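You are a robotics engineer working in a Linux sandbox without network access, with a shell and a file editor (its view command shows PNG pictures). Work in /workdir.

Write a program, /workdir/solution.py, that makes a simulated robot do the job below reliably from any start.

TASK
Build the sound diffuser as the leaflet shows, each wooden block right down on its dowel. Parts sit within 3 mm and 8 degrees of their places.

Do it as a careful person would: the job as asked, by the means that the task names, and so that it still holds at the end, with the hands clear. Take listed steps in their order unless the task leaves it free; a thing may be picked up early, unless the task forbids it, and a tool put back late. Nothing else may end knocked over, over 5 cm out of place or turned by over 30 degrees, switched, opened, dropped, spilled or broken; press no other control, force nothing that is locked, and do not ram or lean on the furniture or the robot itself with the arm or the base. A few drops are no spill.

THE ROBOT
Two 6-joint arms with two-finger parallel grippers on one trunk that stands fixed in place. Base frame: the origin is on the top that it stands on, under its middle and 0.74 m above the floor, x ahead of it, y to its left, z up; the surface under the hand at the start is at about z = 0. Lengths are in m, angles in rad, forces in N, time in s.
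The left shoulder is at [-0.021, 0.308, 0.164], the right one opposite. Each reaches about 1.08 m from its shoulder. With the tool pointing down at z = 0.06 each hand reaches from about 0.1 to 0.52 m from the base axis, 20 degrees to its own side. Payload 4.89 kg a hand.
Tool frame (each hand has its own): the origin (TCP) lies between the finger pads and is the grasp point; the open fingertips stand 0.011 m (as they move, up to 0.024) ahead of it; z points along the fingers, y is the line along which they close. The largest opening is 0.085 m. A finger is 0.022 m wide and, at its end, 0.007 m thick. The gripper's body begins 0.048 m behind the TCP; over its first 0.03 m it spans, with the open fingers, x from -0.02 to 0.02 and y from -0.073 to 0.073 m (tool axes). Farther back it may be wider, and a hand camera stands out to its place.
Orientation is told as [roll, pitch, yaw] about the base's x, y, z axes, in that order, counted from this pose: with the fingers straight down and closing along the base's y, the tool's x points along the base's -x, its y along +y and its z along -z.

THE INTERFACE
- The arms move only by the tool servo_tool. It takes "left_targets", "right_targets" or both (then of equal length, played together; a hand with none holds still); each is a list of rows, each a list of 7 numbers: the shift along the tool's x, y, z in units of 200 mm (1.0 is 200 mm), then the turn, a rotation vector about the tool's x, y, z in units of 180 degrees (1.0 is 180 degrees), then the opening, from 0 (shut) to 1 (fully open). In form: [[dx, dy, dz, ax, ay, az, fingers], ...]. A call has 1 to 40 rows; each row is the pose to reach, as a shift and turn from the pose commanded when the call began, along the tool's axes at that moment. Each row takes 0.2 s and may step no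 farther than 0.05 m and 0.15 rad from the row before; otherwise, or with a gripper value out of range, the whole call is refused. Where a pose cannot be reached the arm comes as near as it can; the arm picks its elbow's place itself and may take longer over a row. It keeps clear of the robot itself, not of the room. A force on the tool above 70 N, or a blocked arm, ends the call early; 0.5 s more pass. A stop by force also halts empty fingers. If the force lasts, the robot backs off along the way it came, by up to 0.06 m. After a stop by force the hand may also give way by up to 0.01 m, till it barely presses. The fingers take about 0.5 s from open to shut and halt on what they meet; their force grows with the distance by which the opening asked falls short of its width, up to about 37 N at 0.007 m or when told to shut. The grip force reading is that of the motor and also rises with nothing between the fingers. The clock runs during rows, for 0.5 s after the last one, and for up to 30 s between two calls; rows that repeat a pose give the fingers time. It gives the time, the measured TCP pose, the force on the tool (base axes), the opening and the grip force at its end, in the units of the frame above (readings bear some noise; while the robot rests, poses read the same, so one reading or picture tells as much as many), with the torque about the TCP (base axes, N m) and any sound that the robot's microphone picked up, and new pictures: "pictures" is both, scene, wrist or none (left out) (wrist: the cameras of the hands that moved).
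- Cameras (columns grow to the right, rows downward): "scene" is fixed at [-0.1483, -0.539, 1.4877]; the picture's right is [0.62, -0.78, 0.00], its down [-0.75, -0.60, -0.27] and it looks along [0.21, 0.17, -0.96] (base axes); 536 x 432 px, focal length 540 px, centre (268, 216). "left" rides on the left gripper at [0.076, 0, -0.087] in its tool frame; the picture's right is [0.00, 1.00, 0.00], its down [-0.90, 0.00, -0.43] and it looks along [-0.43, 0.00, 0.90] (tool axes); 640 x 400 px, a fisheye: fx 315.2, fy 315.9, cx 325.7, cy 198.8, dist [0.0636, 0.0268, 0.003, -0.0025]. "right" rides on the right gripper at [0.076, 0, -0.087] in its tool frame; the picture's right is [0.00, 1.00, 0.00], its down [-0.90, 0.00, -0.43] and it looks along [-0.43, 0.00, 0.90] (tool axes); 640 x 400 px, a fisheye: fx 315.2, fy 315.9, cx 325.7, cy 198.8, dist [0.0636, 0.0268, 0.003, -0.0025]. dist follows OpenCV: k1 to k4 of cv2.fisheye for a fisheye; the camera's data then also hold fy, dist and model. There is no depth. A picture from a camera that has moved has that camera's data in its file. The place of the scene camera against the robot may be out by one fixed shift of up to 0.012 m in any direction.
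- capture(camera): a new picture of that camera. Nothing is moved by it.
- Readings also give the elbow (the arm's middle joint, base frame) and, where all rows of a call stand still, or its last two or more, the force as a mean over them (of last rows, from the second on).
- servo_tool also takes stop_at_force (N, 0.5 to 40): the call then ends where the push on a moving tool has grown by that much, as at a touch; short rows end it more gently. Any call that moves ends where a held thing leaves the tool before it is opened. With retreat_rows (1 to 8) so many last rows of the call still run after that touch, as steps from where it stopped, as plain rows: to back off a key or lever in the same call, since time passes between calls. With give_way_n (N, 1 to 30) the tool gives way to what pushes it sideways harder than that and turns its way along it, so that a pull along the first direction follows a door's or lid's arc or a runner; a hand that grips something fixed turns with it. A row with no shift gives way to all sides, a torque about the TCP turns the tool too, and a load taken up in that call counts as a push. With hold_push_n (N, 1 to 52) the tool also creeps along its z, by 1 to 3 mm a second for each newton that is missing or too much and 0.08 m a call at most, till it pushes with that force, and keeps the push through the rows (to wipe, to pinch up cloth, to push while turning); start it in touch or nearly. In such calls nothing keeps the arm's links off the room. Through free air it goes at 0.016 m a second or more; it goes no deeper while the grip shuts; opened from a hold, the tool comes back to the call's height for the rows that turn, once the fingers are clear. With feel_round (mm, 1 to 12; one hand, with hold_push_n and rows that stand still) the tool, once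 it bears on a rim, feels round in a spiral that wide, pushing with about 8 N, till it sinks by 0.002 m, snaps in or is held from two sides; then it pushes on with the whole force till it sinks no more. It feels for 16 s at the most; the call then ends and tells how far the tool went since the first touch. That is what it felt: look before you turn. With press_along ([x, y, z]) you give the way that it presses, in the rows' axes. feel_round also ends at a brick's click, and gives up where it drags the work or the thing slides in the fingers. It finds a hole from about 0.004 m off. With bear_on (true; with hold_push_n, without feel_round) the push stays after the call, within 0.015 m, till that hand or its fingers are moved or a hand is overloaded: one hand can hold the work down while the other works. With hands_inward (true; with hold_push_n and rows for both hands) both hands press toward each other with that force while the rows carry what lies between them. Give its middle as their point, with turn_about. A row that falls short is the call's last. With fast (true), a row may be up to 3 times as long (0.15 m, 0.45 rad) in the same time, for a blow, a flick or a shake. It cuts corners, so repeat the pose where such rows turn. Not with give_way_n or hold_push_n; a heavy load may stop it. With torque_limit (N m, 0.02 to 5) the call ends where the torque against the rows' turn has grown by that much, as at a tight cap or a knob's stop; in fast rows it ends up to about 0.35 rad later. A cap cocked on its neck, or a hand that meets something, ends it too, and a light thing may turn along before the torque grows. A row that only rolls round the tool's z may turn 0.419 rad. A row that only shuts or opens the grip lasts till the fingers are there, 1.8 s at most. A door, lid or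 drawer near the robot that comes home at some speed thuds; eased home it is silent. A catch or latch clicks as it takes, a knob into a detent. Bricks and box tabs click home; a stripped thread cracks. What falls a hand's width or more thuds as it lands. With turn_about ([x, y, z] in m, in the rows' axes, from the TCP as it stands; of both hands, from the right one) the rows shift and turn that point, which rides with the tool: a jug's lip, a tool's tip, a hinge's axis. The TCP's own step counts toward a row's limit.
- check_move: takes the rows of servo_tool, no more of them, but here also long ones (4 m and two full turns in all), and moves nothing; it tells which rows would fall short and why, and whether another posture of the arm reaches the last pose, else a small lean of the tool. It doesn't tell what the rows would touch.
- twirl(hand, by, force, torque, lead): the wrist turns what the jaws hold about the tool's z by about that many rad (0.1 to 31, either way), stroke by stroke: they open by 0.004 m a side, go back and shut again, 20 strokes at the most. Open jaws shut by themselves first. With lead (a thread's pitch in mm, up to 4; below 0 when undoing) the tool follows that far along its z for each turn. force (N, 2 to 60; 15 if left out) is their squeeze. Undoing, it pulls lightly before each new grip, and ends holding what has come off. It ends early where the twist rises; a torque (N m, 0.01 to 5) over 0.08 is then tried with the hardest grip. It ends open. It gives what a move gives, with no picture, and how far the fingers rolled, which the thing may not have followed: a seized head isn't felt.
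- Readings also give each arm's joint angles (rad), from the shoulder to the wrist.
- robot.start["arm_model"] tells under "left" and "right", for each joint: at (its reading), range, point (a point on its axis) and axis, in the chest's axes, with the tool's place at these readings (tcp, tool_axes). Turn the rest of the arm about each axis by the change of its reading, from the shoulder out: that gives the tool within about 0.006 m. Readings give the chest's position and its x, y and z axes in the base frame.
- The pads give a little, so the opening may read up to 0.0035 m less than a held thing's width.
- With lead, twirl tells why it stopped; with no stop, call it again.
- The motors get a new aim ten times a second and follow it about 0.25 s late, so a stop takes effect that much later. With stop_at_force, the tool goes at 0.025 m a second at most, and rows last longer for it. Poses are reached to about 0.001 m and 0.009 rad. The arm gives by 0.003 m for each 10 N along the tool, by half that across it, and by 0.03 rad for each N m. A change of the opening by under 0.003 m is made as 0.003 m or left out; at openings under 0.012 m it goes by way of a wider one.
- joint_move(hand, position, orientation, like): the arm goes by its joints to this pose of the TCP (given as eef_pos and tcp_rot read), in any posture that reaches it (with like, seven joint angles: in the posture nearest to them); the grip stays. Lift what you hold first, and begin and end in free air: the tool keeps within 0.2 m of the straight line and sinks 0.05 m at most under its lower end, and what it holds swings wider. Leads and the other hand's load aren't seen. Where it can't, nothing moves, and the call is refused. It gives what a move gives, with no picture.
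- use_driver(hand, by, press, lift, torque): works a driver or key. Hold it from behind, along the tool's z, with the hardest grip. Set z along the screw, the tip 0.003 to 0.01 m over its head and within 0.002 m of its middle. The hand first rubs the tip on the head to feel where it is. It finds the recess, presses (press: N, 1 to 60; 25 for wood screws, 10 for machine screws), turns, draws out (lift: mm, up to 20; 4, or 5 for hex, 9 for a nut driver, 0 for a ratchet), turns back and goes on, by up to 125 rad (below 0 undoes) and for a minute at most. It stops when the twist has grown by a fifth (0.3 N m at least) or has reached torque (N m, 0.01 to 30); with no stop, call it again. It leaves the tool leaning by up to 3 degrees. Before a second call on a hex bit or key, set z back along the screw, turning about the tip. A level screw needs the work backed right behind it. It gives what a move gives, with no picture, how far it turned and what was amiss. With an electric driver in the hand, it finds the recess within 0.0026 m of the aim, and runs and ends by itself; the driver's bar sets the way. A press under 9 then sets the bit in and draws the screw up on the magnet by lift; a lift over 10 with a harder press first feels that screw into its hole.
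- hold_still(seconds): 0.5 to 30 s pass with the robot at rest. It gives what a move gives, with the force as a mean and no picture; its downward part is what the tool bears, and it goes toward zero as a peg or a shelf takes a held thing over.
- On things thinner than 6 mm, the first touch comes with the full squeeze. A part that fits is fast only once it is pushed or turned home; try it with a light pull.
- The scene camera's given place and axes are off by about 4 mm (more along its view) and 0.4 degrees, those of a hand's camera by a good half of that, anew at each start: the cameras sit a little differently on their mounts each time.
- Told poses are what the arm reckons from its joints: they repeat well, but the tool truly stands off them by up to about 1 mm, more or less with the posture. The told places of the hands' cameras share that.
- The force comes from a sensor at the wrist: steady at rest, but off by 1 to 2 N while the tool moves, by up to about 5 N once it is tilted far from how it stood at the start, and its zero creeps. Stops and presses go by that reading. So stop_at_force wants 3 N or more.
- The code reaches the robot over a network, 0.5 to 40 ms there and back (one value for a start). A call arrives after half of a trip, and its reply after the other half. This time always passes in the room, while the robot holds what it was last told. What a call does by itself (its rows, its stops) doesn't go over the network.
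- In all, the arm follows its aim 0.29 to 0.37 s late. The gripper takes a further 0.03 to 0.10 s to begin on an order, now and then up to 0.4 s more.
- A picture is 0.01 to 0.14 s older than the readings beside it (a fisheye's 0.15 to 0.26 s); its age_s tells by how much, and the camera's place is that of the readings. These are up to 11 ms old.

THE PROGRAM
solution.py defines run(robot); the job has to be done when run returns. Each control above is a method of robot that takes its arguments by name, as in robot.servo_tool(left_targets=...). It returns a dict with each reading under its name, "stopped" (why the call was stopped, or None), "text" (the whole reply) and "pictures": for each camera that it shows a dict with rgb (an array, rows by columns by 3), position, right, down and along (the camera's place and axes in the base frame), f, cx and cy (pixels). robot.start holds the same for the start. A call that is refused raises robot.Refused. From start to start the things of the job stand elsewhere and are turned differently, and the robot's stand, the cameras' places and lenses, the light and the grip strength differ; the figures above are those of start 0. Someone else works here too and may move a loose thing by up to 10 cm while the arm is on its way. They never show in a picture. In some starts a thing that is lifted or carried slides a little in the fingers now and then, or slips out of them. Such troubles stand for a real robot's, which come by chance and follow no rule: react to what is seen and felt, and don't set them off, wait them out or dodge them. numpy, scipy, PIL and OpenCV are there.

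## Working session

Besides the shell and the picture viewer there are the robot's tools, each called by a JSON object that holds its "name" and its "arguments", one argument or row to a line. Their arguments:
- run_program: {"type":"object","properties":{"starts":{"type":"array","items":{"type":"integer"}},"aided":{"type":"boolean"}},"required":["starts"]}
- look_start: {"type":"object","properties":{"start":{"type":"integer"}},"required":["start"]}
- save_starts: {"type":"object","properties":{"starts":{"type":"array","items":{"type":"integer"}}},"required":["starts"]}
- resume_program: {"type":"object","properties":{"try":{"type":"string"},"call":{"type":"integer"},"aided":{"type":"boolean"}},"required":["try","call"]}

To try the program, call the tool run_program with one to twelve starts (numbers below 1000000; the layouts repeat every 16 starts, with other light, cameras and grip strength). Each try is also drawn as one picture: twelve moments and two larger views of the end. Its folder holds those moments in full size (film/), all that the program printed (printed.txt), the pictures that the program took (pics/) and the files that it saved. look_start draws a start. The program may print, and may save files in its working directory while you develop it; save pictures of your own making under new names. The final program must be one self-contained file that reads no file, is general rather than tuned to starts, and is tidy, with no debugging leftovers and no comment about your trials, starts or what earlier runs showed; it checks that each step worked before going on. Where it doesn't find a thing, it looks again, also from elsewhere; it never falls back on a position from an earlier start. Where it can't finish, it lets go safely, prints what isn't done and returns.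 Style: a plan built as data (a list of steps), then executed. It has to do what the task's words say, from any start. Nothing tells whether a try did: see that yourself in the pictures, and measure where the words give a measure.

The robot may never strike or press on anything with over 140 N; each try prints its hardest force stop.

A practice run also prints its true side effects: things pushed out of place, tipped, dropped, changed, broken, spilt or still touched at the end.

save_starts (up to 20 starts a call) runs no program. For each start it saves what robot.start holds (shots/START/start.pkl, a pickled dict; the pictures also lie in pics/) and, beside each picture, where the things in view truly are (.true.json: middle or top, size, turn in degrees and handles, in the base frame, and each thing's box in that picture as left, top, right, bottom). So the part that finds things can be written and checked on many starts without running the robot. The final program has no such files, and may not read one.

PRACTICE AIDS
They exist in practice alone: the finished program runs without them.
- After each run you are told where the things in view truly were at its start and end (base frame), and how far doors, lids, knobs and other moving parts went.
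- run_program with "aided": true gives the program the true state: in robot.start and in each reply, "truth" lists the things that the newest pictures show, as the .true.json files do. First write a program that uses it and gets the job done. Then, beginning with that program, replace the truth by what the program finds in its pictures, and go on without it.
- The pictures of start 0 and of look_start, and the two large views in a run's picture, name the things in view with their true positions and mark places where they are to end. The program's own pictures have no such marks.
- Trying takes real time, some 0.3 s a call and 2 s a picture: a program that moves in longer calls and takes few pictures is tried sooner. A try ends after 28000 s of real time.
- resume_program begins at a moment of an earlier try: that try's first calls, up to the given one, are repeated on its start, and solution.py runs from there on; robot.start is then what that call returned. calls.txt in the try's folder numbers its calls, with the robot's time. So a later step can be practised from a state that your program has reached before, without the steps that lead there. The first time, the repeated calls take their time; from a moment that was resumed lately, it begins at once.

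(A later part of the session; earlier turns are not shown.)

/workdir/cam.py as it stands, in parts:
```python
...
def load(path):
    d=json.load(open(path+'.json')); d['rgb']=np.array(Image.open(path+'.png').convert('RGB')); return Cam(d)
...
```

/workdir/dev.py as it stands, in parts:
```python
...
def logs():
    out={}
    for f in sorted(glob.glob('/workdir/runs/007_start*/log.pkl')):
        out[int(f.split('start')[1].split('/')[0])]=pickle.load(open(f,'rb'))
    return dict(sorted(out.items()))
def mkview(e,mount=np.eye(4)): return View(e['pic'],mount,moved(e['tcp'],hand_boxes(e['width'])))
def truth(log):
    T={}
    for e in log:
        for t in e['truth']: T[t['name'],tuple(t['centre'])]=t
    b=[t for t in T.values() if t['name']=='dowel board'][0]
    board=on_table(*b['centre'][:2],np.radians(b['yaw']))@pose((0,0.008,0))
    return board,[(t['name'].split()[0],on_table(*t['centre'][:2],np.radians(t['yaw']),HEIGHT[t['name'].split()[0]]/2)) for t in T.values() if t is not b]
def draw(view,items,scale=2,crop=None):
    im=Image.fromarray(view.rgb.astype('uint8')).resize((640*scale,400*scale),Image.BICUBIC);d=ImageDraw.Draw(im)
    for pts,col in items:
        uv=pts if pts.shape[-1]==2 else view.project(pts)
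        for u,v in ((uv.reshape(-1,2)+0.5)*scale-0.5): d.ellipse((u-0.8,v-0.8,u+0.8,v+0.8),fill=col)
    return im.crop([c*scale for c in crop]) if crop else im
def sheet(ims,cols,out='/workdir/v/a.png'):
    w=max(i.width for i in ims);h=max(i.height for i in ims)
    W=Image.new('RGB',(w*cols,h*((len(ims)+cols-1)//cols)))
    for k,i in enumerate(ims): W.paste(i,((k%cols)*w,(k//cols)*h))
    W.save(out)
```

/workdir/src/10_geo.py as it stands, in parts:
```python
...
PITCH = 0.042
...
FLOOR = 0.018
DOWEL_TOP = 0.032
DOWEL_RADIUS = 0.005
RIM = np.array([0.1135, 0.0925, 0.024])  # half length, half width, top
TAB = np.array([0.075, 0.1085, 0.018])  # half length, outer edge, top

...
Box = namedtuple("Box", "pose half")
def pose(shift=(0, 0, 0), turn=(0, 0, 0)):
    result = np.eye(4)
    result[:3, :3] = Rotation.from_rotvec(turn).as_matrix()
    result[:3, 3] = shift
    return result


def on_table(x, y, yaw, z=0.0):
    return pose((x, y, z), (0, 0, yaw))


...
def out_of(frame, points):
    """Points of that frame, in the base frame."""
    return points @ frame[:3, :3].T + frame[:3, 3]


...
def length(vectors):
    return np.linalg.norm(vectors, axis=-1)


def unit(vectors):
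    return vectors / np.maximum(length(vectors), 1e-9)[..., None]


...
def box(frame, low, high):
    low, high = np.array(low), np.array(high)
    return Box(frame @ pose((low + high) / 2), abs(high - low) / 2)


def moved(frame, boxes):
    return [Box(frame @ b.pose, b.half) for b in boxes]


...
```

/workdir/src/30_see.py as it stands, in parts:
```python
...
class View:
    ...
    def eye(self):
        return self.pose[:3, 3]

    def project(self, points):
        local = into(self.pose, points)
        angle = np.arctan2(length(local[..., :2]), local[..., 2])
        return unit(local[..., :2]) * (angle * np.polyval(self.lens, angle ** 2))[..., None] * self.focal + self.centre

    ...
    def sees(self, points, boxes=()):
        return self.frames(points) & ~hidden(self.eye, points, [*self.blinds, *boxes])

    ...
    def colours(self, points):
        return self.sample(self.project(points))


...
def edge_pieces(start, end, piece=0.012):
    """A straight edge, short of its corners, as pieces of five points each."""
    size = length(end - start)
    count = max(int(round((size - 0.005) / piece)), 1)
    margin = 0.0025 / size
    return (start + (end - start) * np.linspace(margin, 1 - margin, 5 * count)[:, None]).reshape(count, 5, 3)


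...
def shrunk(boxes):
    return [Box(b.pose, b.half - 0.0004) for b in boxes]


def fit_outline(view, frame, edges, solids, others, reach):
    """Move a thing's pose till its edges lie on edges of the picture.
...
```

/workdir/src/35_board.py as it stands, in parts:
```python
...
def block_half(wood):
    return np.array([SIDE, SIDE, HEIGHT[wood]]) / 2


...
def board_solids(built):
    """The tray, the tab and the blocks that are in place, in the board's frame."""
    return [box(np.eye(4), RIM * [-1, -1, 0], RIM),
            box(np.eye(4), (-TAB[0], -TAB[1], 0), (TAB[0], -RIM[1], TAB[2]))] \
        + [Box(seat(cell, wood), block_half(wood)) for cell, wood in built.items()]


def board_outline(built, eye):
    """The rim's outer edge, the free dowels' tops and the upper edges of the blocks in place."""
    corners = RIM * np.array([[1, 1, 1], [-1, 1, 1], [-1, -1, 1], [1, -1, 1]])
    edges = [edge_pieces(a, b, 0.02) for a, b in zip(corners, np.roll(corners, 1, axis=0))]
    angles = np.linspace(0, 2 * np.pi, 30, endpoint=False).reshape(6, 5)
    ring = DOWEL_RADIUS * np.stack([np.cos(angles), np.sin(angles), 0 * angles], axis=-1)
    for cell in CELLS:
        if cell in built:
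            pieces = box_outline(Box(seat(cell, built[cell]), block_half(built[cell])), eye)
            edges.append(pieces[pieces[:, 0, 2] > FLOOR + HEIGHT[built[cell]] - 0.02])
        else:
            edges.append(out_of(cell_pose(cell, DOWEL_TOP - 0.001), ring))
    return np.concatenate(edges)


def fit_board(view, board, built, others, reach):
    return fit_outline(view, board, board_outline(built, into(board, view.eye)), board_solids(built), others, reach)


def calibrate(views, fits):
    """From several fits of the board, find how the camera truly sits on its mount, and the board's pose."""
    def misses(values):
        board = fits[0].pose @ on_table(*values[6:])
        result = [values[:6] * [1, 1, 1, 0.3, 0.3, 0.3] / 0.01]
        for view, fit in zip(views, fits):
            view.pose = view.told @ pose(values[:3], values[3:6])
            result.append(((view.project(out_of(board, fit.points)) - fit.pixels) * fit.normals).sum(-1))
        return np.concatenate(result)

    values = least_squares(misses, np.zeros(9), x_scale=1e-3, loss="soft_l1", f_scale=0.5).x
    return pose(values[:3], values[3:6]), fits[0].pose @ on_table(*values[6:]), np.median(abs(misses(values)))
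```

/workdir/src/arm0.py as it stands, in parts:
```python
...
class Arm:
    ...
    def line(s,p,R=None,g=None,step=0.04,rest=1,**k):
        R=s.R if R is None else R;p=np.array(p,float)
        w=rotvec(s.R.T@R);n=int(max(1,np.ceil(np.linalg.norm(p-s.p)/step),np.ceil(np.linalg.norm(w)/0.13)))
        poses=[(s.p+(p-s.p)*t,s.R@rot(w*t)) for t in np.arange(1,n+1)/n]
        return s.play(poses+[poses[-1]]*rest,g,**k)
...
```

View /workdir/v/a.png

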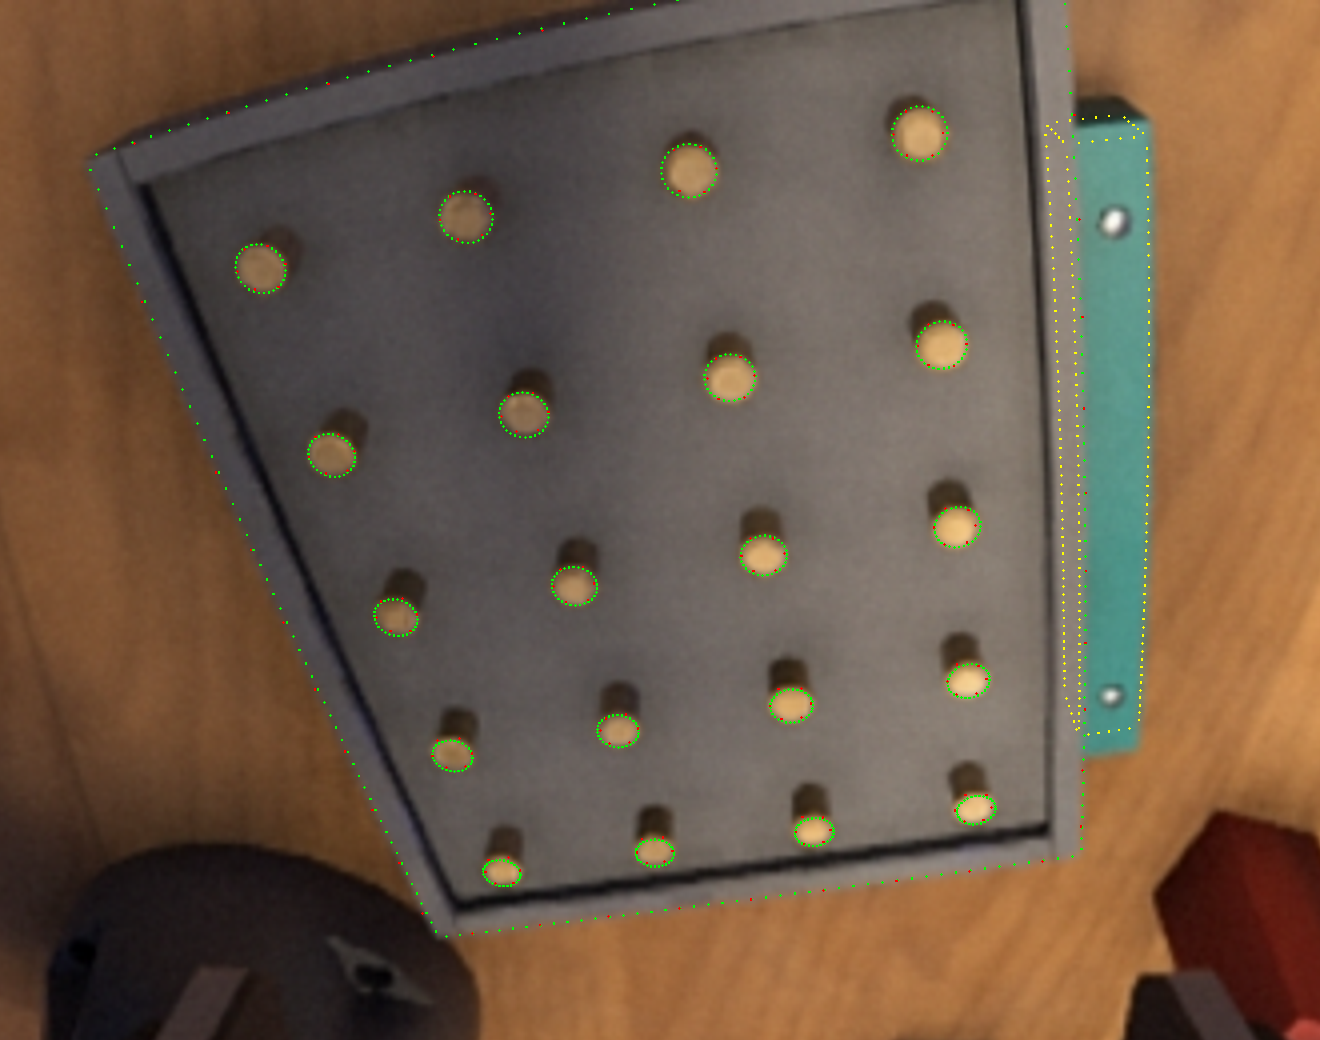

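```bash
cd /workdir && cat > t4.py <<'E'
exec(open('dev.py').read())
mounts=pickle.load(open('mounts.pkl','rb'))
R=[]
for s,log in logs().items():
    board,blocks=truth(log)
    others=[Box(p,block_half(w)) for w,p in blocks]
    for side in('right','left'):
        E=[e for e in log if e['tag']=='cal' and e['side']==side]
        if len(E)<4: continue
        m,b=mounts[s,side]
        V=[mkview(e,m) for e in E]
        F=[fit_board(v,b,{},others,(0.002,0.002,0,0,0,0.01)) for v in V]
        f0,c0=V[0].focal.copy(),V[0].centre.copy()
        def misses(x,free):
            B=b@on_table(*x[6:9]); out=[x[:6]*[1,1,1,.3,.3,.3]/0.005, x[14:]/ (np.array([.01,.01,.01]) if free else 1e-6)]
            for v,f in zip(V,F):
                v.pose=v.told@pose(x[:3],x[3:6]); v.focal=f0*(1+x[14]); v.centre=c0+x[15:17]*315
                P=f.points.copy(); rim=P[:,2]<0.029
                ex=rim&(abs(abs(P[:,0])-RIM[0])<1e-6); ey=rim&~ex
                P[ex,0]+=np.sign(P[ex,0])*x[9];P[ey,1]+=np.sign(P[ey,1])*x[10];P[rim,2]+=x[11]
                C=np.stack([np.round(P[:,0]/PITCH)*PITCH,(np.floor(P[:,1]/PITCH)+.5)*PITCH],1)
                P[~rim,:2]+=unit(P[~rim,:2]-C[~rim])*x[12]
                out.append(((v.project(out_of(B@pose((0,0,x[13])),P))-f.pixels)*f.normals).sum(-1))
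            return np.concatenate(out)
        for free in (0,1):
            r=least_squares(misses,np.zeros(17),args=(free,),x_scale=1e-3,loss='soft_l1',f_scale=0.3)
            print(s,side,free,(r.x*1000).round(1),np.median(abs(r.fun)).round(3))
            if not free:R.append(r.x*1000)
print(np.median(R,0).round(2),np.std(R,0).round(2))
E
python3 t4.py
```

```text
0 right 0 [-0.3 -0.3  4.8 -1.7 -1.2  2.3  0.2  0.   0.1  0.  -0.1  2.2 -0.2 -1.   0.  -0.  -0. ] 0.166
0 right 1 [-0.4 -0.5  5.1  3.  -2.5  2.1  0.2 -0.   0.2  0.  -0.1  2.3 -0.2 -1.1 -0.1 -1.7 -5.4] 0.165
0 left 0 [ 0.5  2.9  1.   0.4 -6.1 -4.5  0.1 -0.  -7.   0.1 -0.   2.1 -0.2 -0.3 -0.  -0.  -0. ] 0.183
0 left 1 [ 0.5  2.8  1.2  0.4 -7.6 -4.5  0.1 -0.  -7.2  0.1 -0.   2.1 -0.2 -0.4 -0.9 -1.6 -0.3] 0.18
2 right 0 [ 0.1 -0.4  5.1  1.2  0.6  3.3  0.3  0.1  5.7  0.2  0.1  1.8 -0.2 -1.8 -0.  -0.   0. ] 0.148
2 right 1 [ 0.  -0.4  5.  -0.6 -3.9  3.3  0.3  0.1  5.3  0.2  0.   1.8 -0.2 -1.8  0.1 -4.8  1.9] 0.141
2 left 0 [ 1.1  1.8  1.1  0.5 -0.2  5.   0.3  0.   3.9  0.2  0.   1.9 -0.2 -1.4  0.  -0.  -0. ] 0.189
2 left 1 [ 1.   1.8  0.8  1.9 -1.8  4.6  0.3  0.   4.2  0.2  0.   1.9 -0.2 -1.5  1.8 -1.9 -1.2] 0.187
6 right 0 [ 0.5 -0.1 -0.2 -4.5 -0.3  3.6  0.   0.  -1.4  0.2  0.1  1.8 -0.2 -0.1  0.  -0.   0. ] 0.189
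6 right 1 [ 0.5  0.  -0.6 -5.7 -0.8  3.5  0.   0.  -1.4  0.2  0.1  1.8 -0.2 -0.1  1.6 -0.6  1.7] 0.187
6 left 0 [ 0.2  1.6  0.5  2.3  0.3  2.1  0.2  0.   3.8  0.4  0.3  1.5 -0.2 -1.2  0.  -0.   0. ] 0.183
6 left 1 [ 0.   1.6  0.3  2.2 -4.4  1.7  0.3  0.   3.7  0.4  0.3  1.5 -0.2 -1.3  1.3 -5.2  0.2] 0.177
10 right 0 [ 2.2  2.4 -3.4 -2.4  0.2 -6.7  0.  -0.2  2.7  0.2  0.1  1.7 -0.2 -1.3  0.  -0.  -0. ] 0.181
10 right 1 [ 2.1  2.  -3.2  4.1 -3.9 -6.8  0.  -0.2  2.4  0.2  0.1  1.8 -0.2 -1.4  0.6 -4.6 -7.6] 0.176
11 right 0 [-3.5 -0.  -2.5 -0.1  1.2 -1.1 -0.1 -0.1  1.3  0.3  0.2  1.5 -0.1 -1.   0.  -0.   0. ] 0.184
11 right 1 [ -3.7  -0.1  -2.7   0.  -10.4  -1.   -0.1  -0.2   0.    0.3   0.3   1.4  -0.1  -1.1   0.9 -12.2  -0.3] 0.164
11 left 0 [ 0.9  1.  -0.3  2.9  1.1  1.8 -0.  -0.   0.4  0.2  0.2  1.6 -0.2 -0.4 -0.  -0.   0. ] 0.155
11 left 1 [ 0.8  1.  -0.3  1.6 -1.6  1.7 -0.  -0.   0.2  0.2  0.2  1.6 -0.2 -0.4 -0.2 -2.8  1.3] 0.154
12 right 0 [ 1.1  0.8 -2.5  1.5 -1.9 -1.3 -0.4  0.1  7.9  0.   0.   2.  -0.2 -1.8 -0.   0.   0. ] 0.204
12 right 1 [ 1.2  0.8 -1.9  0.2  1.9 -1.  -0.4  0.   8.   0.   0.   2.1 -0.2 -1.7 -2.5  4.3  1.1] 0.208
12 left 0 [ 0.6  0.7 -0.8 -2.4  0.7  0.5 -0.3  0.1  7.5  0.2  0.1  2.  -0.2 -1.3  0.  -0.  -0. ] 0.172
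12 left 1 [ 0.5  0.5 -1.   2.2 -0.7  0.3 -0.3  0.1  7.6  0.2  0.1  1.9 -0.2 -1.4  1.8 -1.7 -4.9] 0.173
14 right 0 [-3.8  3.5 -1.4  3.   7.2 -5.3  0.1  0.   1.8  0.  -0.   1.8 -0.2 -0.9 -0.  -0.   0. ] 0.176
14 right 1 [-4.   3.4 -1.2  1.4 -0.6 -5.6  0.2 -0.   1.4  0.  -0.   1.9 -0.2 -1.  -0.9 -8.3  1.2] 0.172
14 left 0 [-1.3  1.8 -9.3  3.2 13.  -4.9  0.2  0.   1.6  0.1  0.   1.7 -0.2 -1.5 -0.  -0.   0. ] 0.183
14 left 1 [ -1.5   1.4  -8.2   0.8   0.1  -4.8   0.3   0.    0.2   0.1  -0.    1.9  -0.2  -1.6  -3.5 -13.5   1.1] 0.164
[ 0.48  1.02 -0.31  0.53  0.31  0.48  0.12  0.02  1.84  0.17  0.06  1.81 -0.19 -1.19  0.   -0.    0.  ] [1.69 1.2  3.5  2.33 4.38 3.72 0.21 0.07 3.77 0.1  0.11 0.21 0.03 0.52 0.   0.   0.  ]
```

```bash
cd /workdir && python3 - <<'E'
s=open('src/10_geo.py').read()
s=s.replace("DOWEL_TOP = 0.032\nDOWEL_RADIUS = 0.005\n","DOWEL_TOP = 0.032\nCHAMFER = 0.002\nDOWEL_RADIUS = 0.0048\n").replace("0.0925, 0.024]","0.0925, 0.025]").replace("[0.075, 0.1085, 0.018]","[0.08, 0.1085, 0.02]")
open('src/10_geo.py','w').write(s)
s=open('src/35_board.py').read()
s=s.replace("DOWEL_TOP - 0.001","DOWEL_TOP - CHAMFER").replace("[1, 1, 1, 0.3, 0.3, 0.3] / 0.01","[1, 1, 0.5, 0.5, 0.5, 0.5] / 0.004").replace("f_scale=0.5","f_scale=0.3")
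open('src/35_board.py','w').write(s)
E
python3 t1.py | sed 's/np.float64//g' | cut -c1-130; cat > t2.py <<'E'
exec(open('dev.py').read())
L=logs()
ims=[]
for s in (0,10,12):
    log=L[s]
    for e in [e for e in log if e['tag']=='leaf'][:2]:
        ims.append(draw(mkview(e),[],1).rotate(180))
sheet(ims,2)
E
python3 t2.py
```

```text
0 right 15 [(0.99), (0.99), (0.99), (1.0)] [-0.3 -0.3  4.9 -1.7 -1.   1.7] [ 0.2 -0.3 -3.5] 0.19 per view [[0.0, 0.1, -0.0, -0.5],
0 left 15 [(0.98), (1.0), (0.99), (1.0)] [ 0.2  2.2  1.6 -0.9 -4.7 -5.7] [0.2 0.5 2.9] 0.21 per view [[-0.1, 0.2, 0.2, 0.2], [0.1,
2 right 15 [(1.0), (0.99), (0.98), (1.0)] [ 0.5  0.4  4.5  3.1 -1.2  5.6] [0.  0.5 2.6] 0.17 per view [[0.1, 0.1, -0.2, 0.0], [-0.
2 left 15 [(0.96), (1.0), (0.99), (1.0)] [ 1.3  2.3  0.9  1.8 -1.1  5.9] [-0.3  0.6  3.2] 0.2 per view [[0.1, 0.1, -0.0, -0.7], [-
5 right 15 [(0.98), (1.0), (0.98)] [ 0.7  2.9 -0.8  2.1  0.3  9.2] [  0.4   1.3 -10.1] 0.21 per view [[0.1, 0.0, -0.2, 0.0], [-0.0
5 left 15 [(0.99), (0.97), (0.97)] [ 1.8  3.2 -0.3 -0.  -2.7  2.1] [-0.1  1.2 -6. ] 0.19 per view [[0.0, 0.0, -0.3, 0.2], [0.1, 0.
6 right 16 [(0.99), (0.98), (0.97), (1.0)] [ 0.  -1.1  0.6 -6.7  1.7  1.2] [ 0.3 -0.7  4.5] 0.21 per view [[-0.2, 0.0, -0.2, 0.1],
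6 left 16 [(0.99), (0.98), (0.99), (1.0)] [ 0.3  1.8  0.6  2.8 -0.1  2.8] [-0.3 -0.3  5.3] 0.2 per view [[0.1, 0.1, -0.3, 0.7], [0
10 right 15 [(0.98), (1.0), (0.99), (0.69)] [ 2.5  2.7 -3.5 -1.5 -1.  -4.8] [ 0.   0.3 -3.3] 0.19 per view [[0.1, -0.1, 0.2, -0.4]
11 right 15 [(0.99), (1.0), (0.99), (1.0)] [-3.4  0.1 -2.4  0.3  0.7 -0.7] [0.1 0.9 4.9] 0.22 per view [[0.1, -0.1, -0.2, -0.2], [
11 left 15 [(0.97), (0.99), (0.97), (1.0)] [0.6 0.4 0.2 1.6 2.4 0.3] [-0.2 -0.6  2.8] 0.15 per view [[0.0, 0.1, -0.0, 0.1], [-0.0,
12 right 15 [(0.99), (0.97), (0.99), (1.0)] [ 1.6  1.9 -3.1  3.9 -3.7 -0.2] [ 0.8 -0.1 -4.9] 0.21 per view [[-0.0, -0.2, 0.0, -0.1
12 left 15 [(0.98), (1.0), (0.99), (1.0)] [ 0.7  1.1 -0.8 -1.4  0.3  0.4] [-1.  -0.5  0.2] 0.2 per view [[-0.1, 0.1, -0.1, -0.5], 
14 right 15 [(0.96), (0.95), (0.98), (1.0)] [-3.8  3.4 -1.5  2.7  6.2 -2.6] [-1.2 -0.6 10. ] 0.2 per view [[0.0, 0.1, -0.0, 0.6], 
14 left 15 [(0.97), (0.99), (0.99), (1.0)] [-0.8  2.4 -9.8  4.5 10.6 -0.5] [-0.1 -0.   8.7] 0.19 per view [[0.1, 0.0, -0.2, 0.4], 
```

View /workdir/v/a.png

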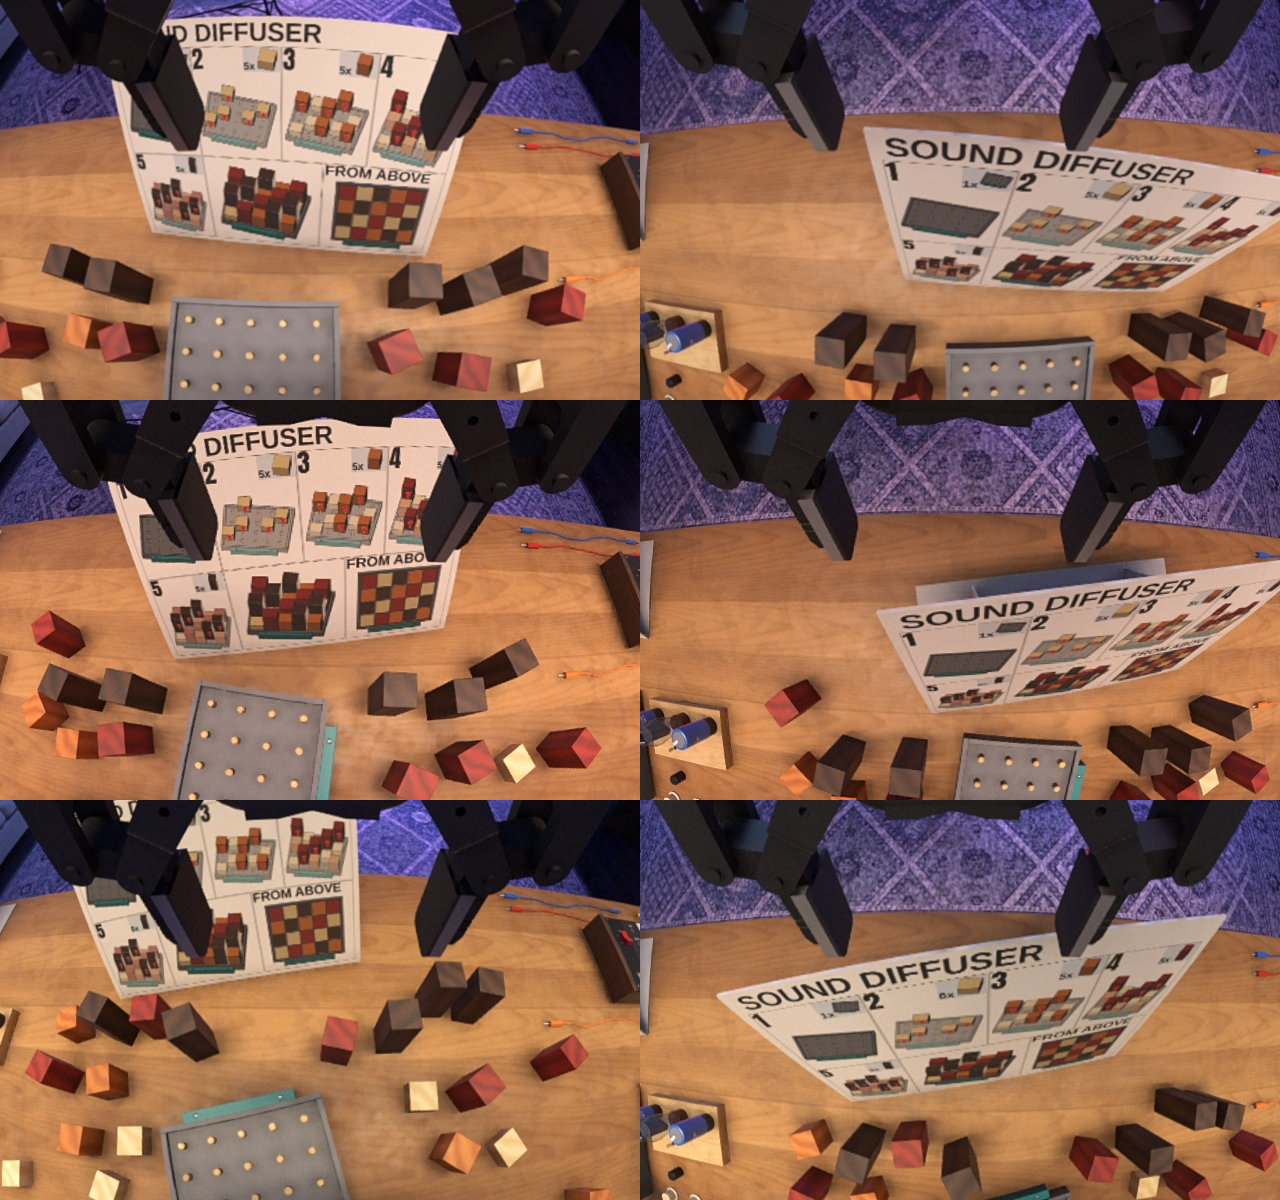

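```bash
cd /workdir && cat > t5.py <<'E'
exec(open('dev.py').read())
L=logs();mounts=pickle.load(open('mounts.pkl','rb'))
obs={(0,0):{'tr':(459,30),'bl':(151,232),'br':(423,256)},(0,1):{'tl':(224,128),'bl':(269,284)},
(10,0):{'bl':(176,258),'br':(444,228)},(10,1):{'tl':(237,210),'bl':(293,311)},(12,0):{'bl':(120,197),'br':(358,162)},(12,1):{'tl':(78,193),'tr':(586,116),'bl':(209,300)}}
V={k:mkview([e for e in L[k[0]] if e['tag']=='leaf'][k[1]],mounts[k[0],'right'][0]) for k in obs}
S=[0,10,12]
def frame(x,y,yaw,lean): return on_table(x,y,yaw)@pose(turn=(0,0,-np.pi/2))@pose(turn=(np.pi/2-lean,0,0))
def f(x):
    W,H,lean=x[:3];out=[]
    for k,o in obs.items():
        F=frame(*x[3+3*S.index(k[0]):][:3],lean)
        for n,uv in o.items():
            p=np.array([W/2*(1 if n[1]=='r' else -1),H*(n[0]=='t'),0])
            out+=list(V[k].project(out_of(F,p))-(np.array([639,399])-uv))
    return np.array(out)
r=least_squares(f,[.4,.28,.4,.47,-.3,0,.47,-.5,0,.47,-.1,0]);print(r.x,r.fun.round(1))
W,H,lean=r.x[:3];ims=[]
u,v=np.meshgrid(np.arange(-.22,.22,.0005),np.arange(.32,-.01,-.0005))
for k in [(0,0),(10,0),(12,1)]:
    F=frame(*r.x[3+3*S.index(k[0]):][:3],lean)
    ims.append(Image.fromarray(V[k].colours(out_of(F,np.stack([u,v,0*u],-1))).astype('uint8')))
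ims.append(draw(mkview([e for e in L[10] if e['tag']=='leaf'][2]),[],1))
sheet(ims,2)
E
python3 t5.py
```

```text
[ 0.4122  0.3049  0.531   0.4831 -0.3545 -0.0536  0.4708 -0.5843  0.1367  0.4863 -0.1655  0.1581] [-12.9   0.1  -2.4  -3.5   3.8   6.4   5.6  -0.6   3.    3.5  -0.9  -2.3   5.3   0.   -1.5   1.   -0.4  -1.   -1.3  -3.5   2.6  -3.2  -2.5   2.2   4.8  -0.3  -3.8  -0.1]
```

View /workdir/v/a.png

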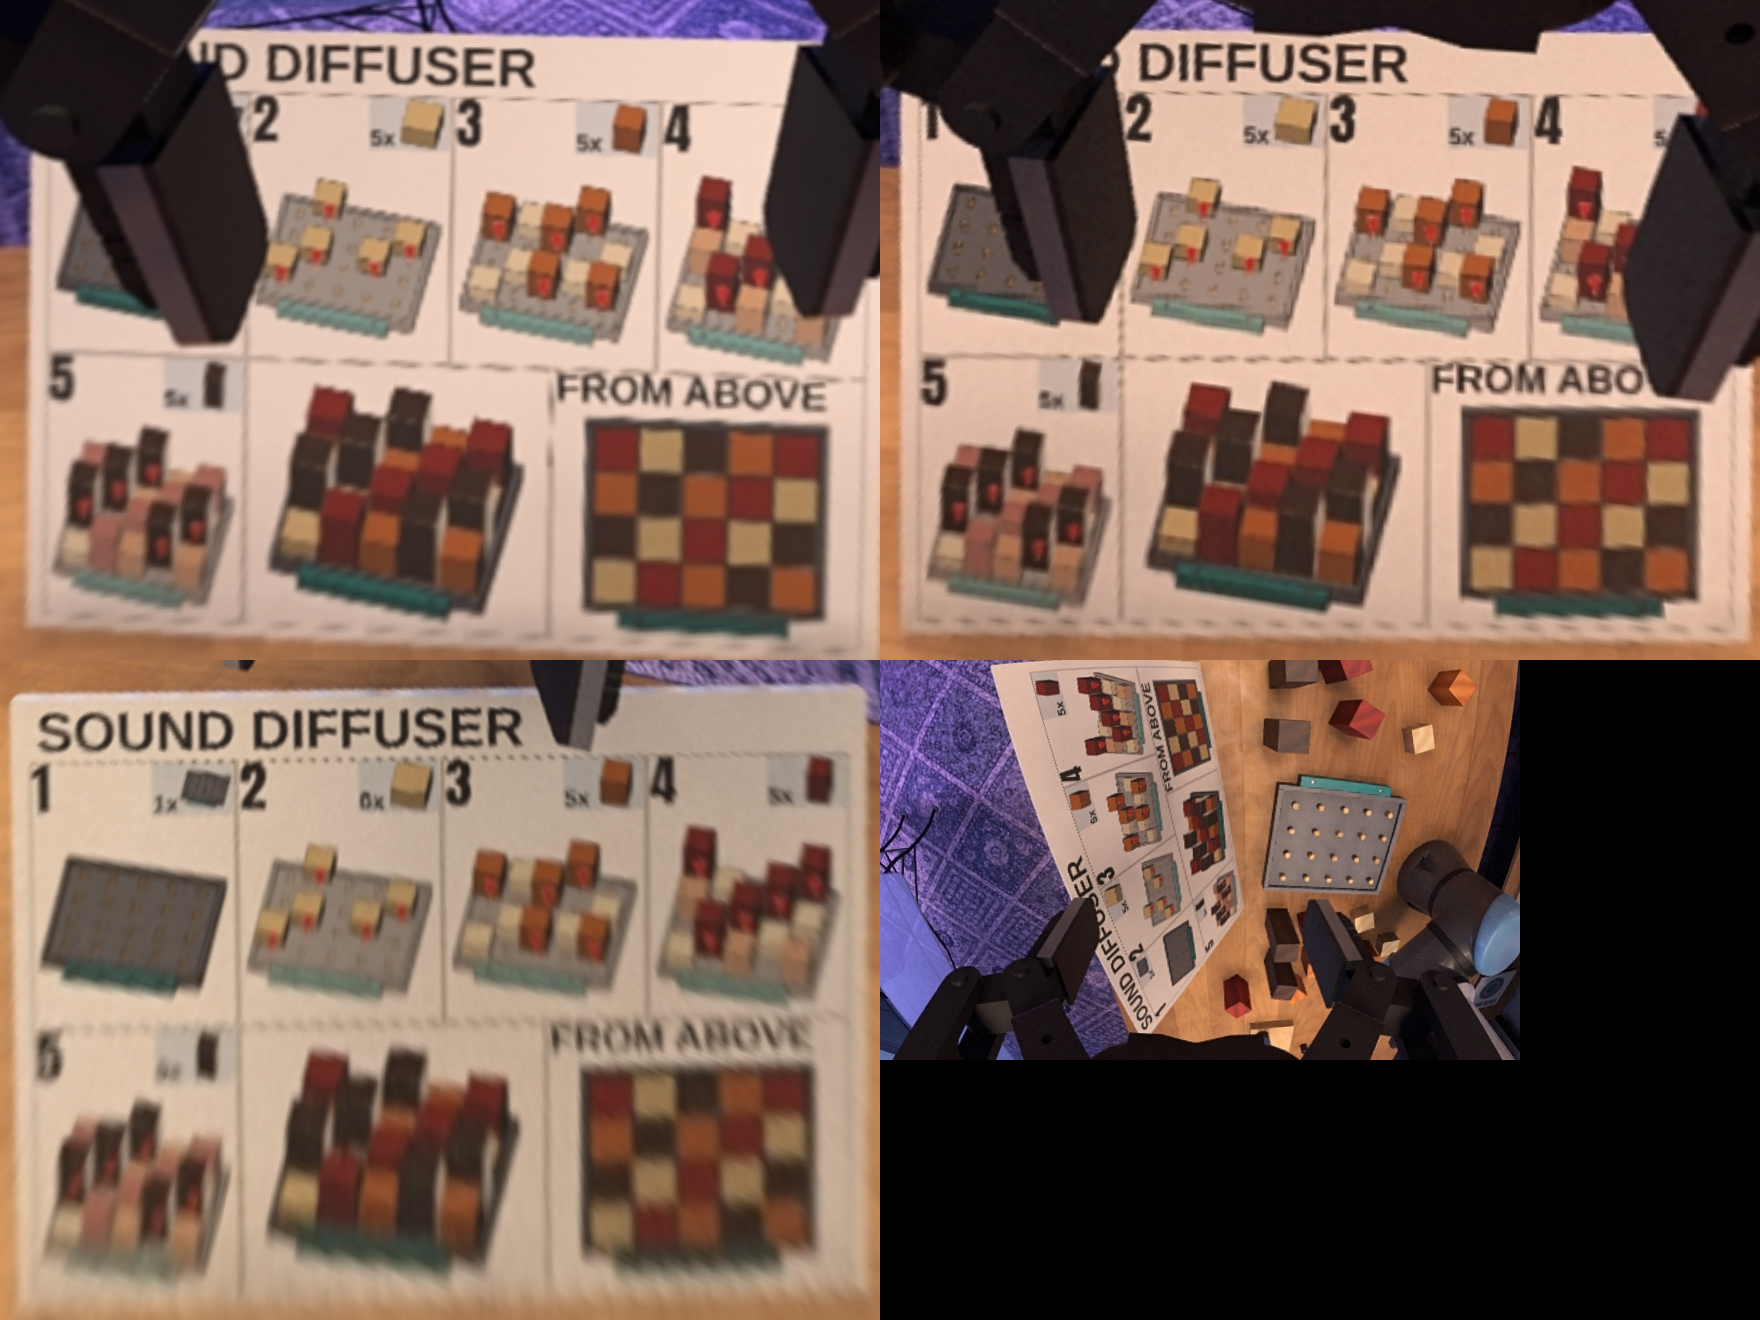

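```bash
cd /workdir && cat > t6.py <<'E'
exec(open('dev.py').read())
L=logs();mounts=pickle.load(open('mounts.pkl','rb'))
ims=[]
for s in (2,6,10,14):
    board,_=truth(L[s]);by=board[1,3]
    y,x=np.meshgrid(np.arange(by+.95,by-.95,-.0012),np.arange(.75,-.15,-.0024/2))
    P=np.stack([x,y,0*x],-1)[::1,::1];best=np.full(x.shape,9.);img=np.zeros(x.shape+(3,))
    for e in L[s]:
        if e['tag']not in('blocks','first'):continue
        v=mkview(e,mounts.get((s,e['side']),[np.eye(4)])[0])
        ok=cv2.resize(v.sees(P[::6,::6].copy()).astype('uint8'),x.shape[::-1],interpolation=0)>0
        d=np.where(ok,length(P[...,:2]-v.eye[:2]),10);m=d<best;img[m]=v.colours(P)[m];best[m]=d[m]
    ims.append(Image.fromarray(img.astype('uint8')).resize((950,450)))
sheet(ims,2)
E
python3 t6.py
```

```text
(no output)
```

View /workdir/v/a.png

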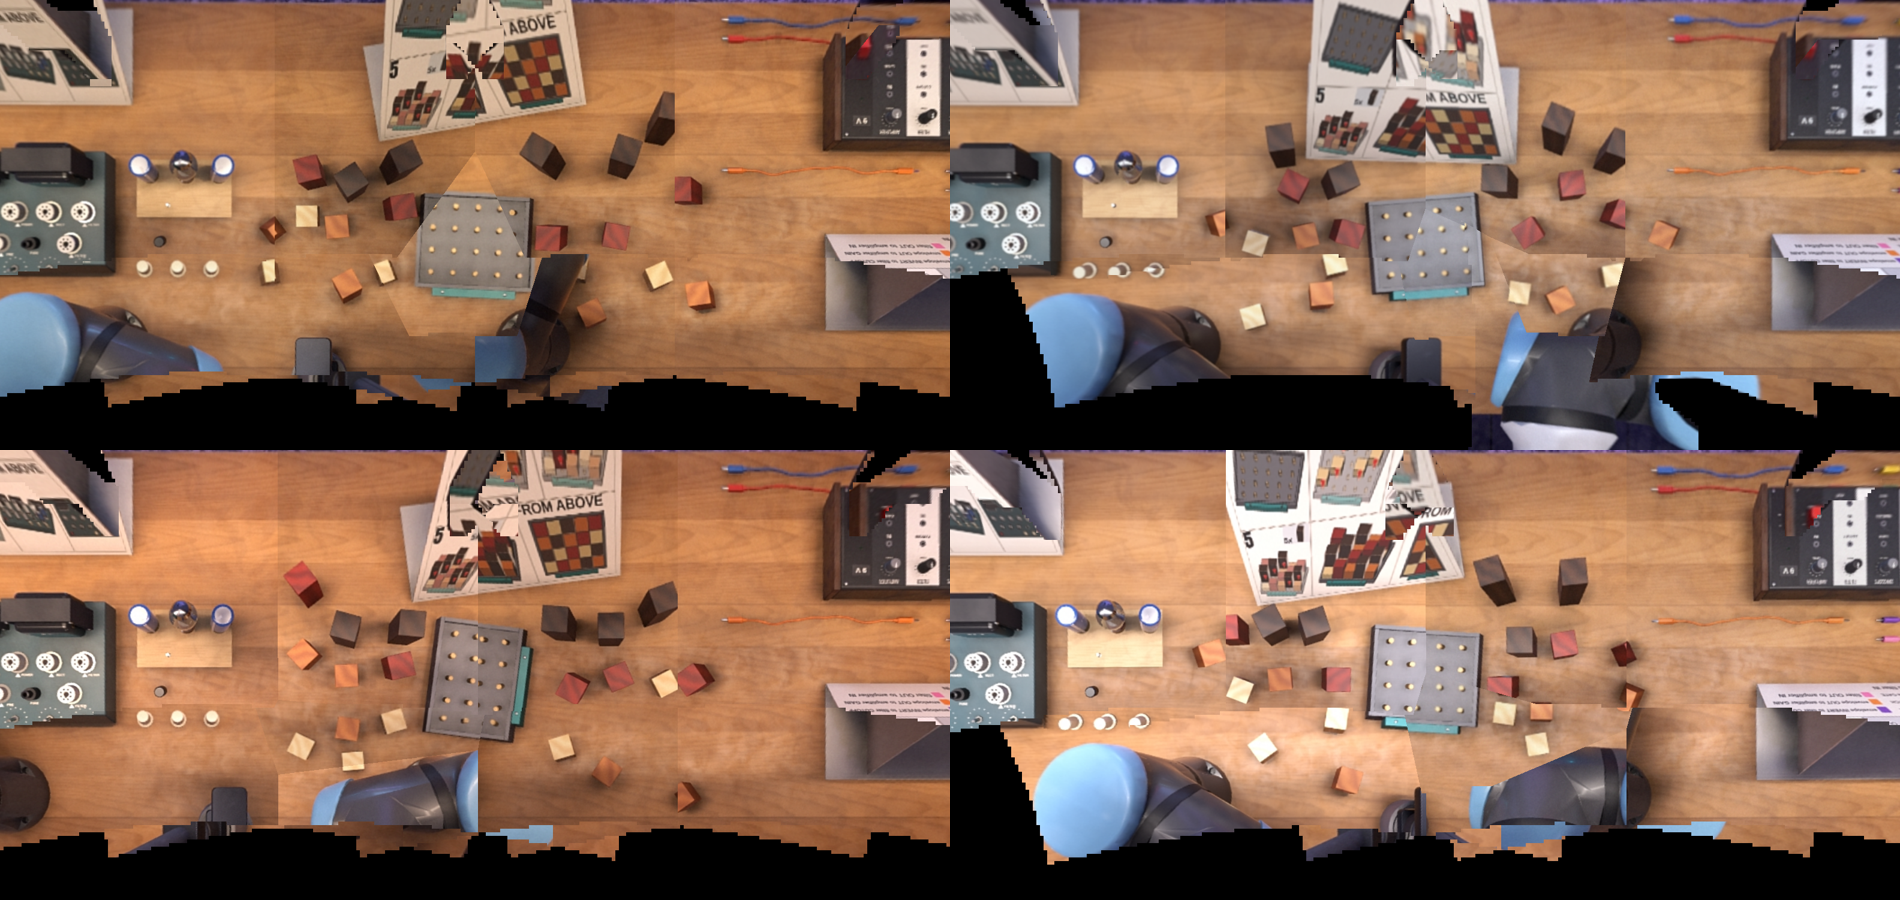

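```bash
cd /workdir
cat > t7.py <<'E'
exec(open('dev.py').read())
L=logs();mounts=pickle.load(open('mounts.pkl','rb'))
def lc(c): c=np.array(c)+4; return np.array([np.log(c[...,0]/c[...,1]),np.log(c[...,1]/c[...,2]),np.log(c.mean(-1))]).T
D={}
for s,log in L.items():
    board,blocks=truth(log);boxes=[Box(p,block_half(w)) for w,p in blocks]
    for e in log:
        if e['tag']=='leaf':continue
        v=mkview(e,mounts.get((s,e['side']),[np.eye(4)])[0])
        g=np.stack(np.meshgrid(np.arange(.1,.45,.01),board[1,3]+np.arange(-.45,.45,.01),[0.]),-1).reshape(-1,3)
        g=g[v.sees(g,boxes+moved(board,board_solids({})))]
        if len(g)<200: continue
        table=np.median(v.colours(g),0)
        fl=out_of(board,np.array([[x,y,FLOOR] for x in(-.063,-.021,.021,.063) for y in (-.042,0,.042)]))
        if v.sees(fl).all(): D.setdefault('grey',[]).append(lc(np.median(v.colours(fl),0))-lc(table));D.setdefault('table',[]).append(lc(table))
        for (w,p),b in zip(blocks,boxes):
            top=out_of(p,np.array([[x,y,b.half[2]] for x in(-.012,0,.012) for y in(-.012,0,.012)]))
            if length(v.eye[:2]-p[:2,3])<0.4 and v.sees(top,shrunk(boxes)).all() and length(p[:2,3]-[.06,-.42])>.22 and length(p[:2,3]-[.06,.42])>.22:
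                D.setdefault(w,[]).append(lc(np.median(v.colours(top),0))-lc(table))
            for ax in (0,1):
              for sg in(-1,1):
                n=p[:3,ax]*sg;c=p[:3,3]+n*.02
                pts=c+np.array([[0,0,z] for z in(-.005,0,.005)])
                if unit(v.eye-c)@n>.3 and v.sees(pts,shrunk(boxes)).all() and length(v.eye[:2]-p[:2,3])<0.4: D.setdefault(w+' side',[]).append(lc(np.median(v.colours(pts),0))-lc(table))
for k,d in sorted(D.items()):
    print('%-12s'%k,len(d),*[np.percentile(np.array(d)[:,i],[1,5,50,95,99]).round(2) for i in range(3)])
im=Image.new('RGB',(1400,700),'white');dr=ImageDraw.Draw(im)
for k,d in D.items():
    if k=='table':continue
    col=dict(maple='gold',cherry='orange',padauk='red',walnut='black',grey='blue')[k.split()[0]]
    for a,b,c in d:
        x=250+a*300+(700 if 'side' in k else 0);y=350-b*400;dr.ellipse((x-2,y-2,x+2,y+2),fill=col)
dr.line((250,0,250,700),fill='grey');dr.line((950,0,950,700),fill='grey');dr.line((0,350,1400,350),fill='grey');im.save('v/a.png')
E
python3 t7.py
```

```text
cherry       65 [-0.17 -0.07  0.11  0.19  0.28] [-0.53 -0.06  0.07  0.17  0.26] [-1.25 -0.08  0.14  0.24  0.37]
cherry side  102 [-0.24 -0.13  0.38  0.48  0.52] [-0.48 -0.37  0.26  0.43  0.49] [-1.29 -1.14 -0.86 -0.5   0.13]
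grey         84 [-0.32 -0.32 -0.29 -0.25 -0.18] [-0.45 -0.44 -0.39 -0.35 -0.32] [-0.36 -0.12  0.1   0.25  0.33]
maple        111 [-0.45 -0.42 -0.27 -0.18 -0.16] [-0.48 -0.32 -0.17 -0.1  -0.06] [-0.05  0.24  0.48  0.59  0.65]
maple side   172 [-0.22 -0.09  0.04  0.16  0.2 ] [-0.53 -0.21 -0.04  0.1   0.16] [-1.11 -0.89 -0.52  0.09  0.33]
padauk       194 [0.19 0.26 0.44 0.54 0.56] [-0.35 -0.33 -0.27 -0.22 -0.2 ] [-0.3  -0.24 -0.13  0.    0.07]
padauk side  211 [-0.35  0.51  0.74  0.88  0.91] [-0.42 -0.32 -0.12  0.05  0.08] [-1.5  -1.39 -1.14 -0.83  0.26]
table        84 [0.27 0.3  0.37 0.45 0.47] [0.29 0.32 0.42 0.5  0.5 ] [4.59 4.73 4.89 5.1  5.16]
walnut       141 [-0.15 -0.13 -0.06  0.02  0.06] [-0.34 -0.31 -0.25 -0.2  -0.18] [-0.57 -0.52 -0.42 -0.29 -0.21]
walnut side  177 [0.03 0.08 0.17 0.29 0.43] [-0.45 -0.28 -0.07  0.07  0.12] [-1.88 -1.69 -1.43 -1.13 -1.01]
```

View /workdir/v/a.png

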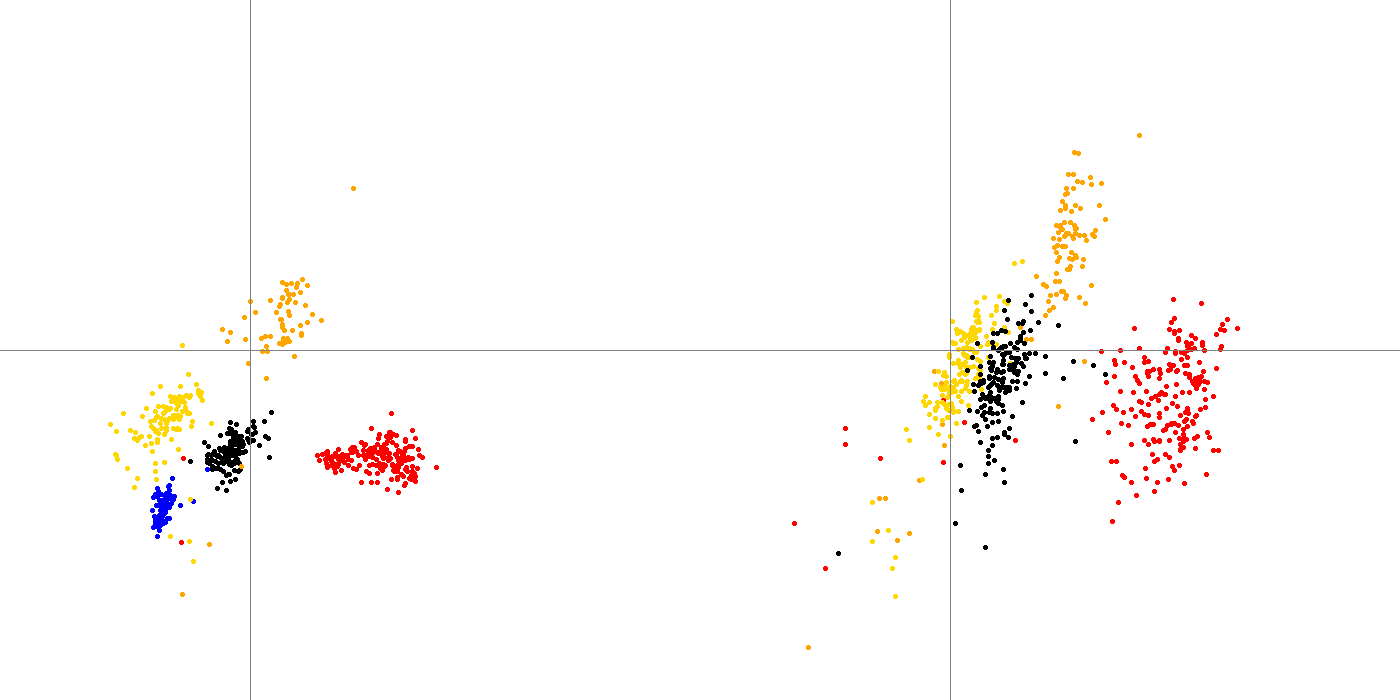

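```bash
cd /workdir && cat > t8.py <<'E'
exec(open('dev.py').read())
L=logs();mounts=pickle.load(open('mounts.pkl','rb'))
init={0:(.4831,-.3545,-.0536),10:(.4708,-.5843,.1367),12:(.4863,-.1655,.1581)}
ims=[]
for s,(x,y,yaw) in init.items():
    board,blocks=truth(L[s]);others=[Box(p,block_half(w)) for w,p in blocks]
    V=[mkview(e,mounts[s,'right'][0]) for e in L[s] if e['tag']in('leaf','first')]
    W,H,lean=.415,.30,.53
    F=on_table(x,y,yaw-np.pi/2)@pose(turn=(np.pi/2-lean,0,0))
    for it in range(3):
        c=np.array([[-W/2,0,0],[W/2,0,0],[W/2,H,0],[-W/2,H,0]])
        edges=np.concatenate([edge_pieces(a,b,.02) for a,b in zip(c,np.roll(c,1,0))])
        fits=[fit_outline(v,F,edges,[box(np.eye(4),(0,0,-1),(.1,.1,-.9))],others,np.array([.012,.012,.012,0,0,0])/(it+1)) for v in V]
        def f(p):
            G=F@pose(p[:3],p[3:6]);return np.concatenate([((v.project(out_of(G,t.points*[1+p[6],1+p[7],1]))-t.pixels)*t.normals).sum(-1) for v,t in zip(V,fits) if t.support>0])
        r=least_squares(f,np.zeros(8),x_scale=1e-3,loss='soft_l1',f_scale=.4);F=F@pose(r.x[:3],r.x[3:6]);W*=1+r.x[6];H*=1+r.x[7]
    print(s,W,H,F[:3,3],np.arccos(F[2,1]),F[2,0],[round(t.support,2) for t in fits],np.median(abs(r.fun)))
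    u,v=np.meshgrid(np.arange(.05,.22,.00025),np.arange(.14,-.01,-.00025))
    im=Image.fromarray(V[1].colours(out_of(F,np.stack([u,v,0*u],-1))).astype('uint8'));d=ImageDraw.Draw(im)
    for k in range(0,700,40):
        d.line((k,0,k,8),fill='blue');d.line((0,k,8,k),fill='blue')
    ims.append(im)
sheet(ims,3)
E
python3 t8.py
```

```text
0 0.41245525215002415 0.2895153042351697 [ 0.4844 -0.3568  0.0075] 0.5278519731000412 0.004703113333876855 [np.float64(0.86), np.float64(0.86), np.float64(0.65), np.float64(0.71)] 0.5642268518144876
10 0.4087316227358181 0.30796571522440036 [ 0.4701 -0.5805  0.0031] 0.4956220766591989 -0.01289373982106883 [np.float64(0.94), np.float64(1.0), np.float64(0.75), np.float64(0.87)] 0.2147154138501584
12 0.42091671068761516 0.30297450911046964 [ 0.4884 -0.1683  0.0057] 0.527809583293233 0.0012971795372865808 [np.float64(0.97), np.float64(1.0), np.float64(1.0), np.float64(0.98)] 0.4471416992097661
```

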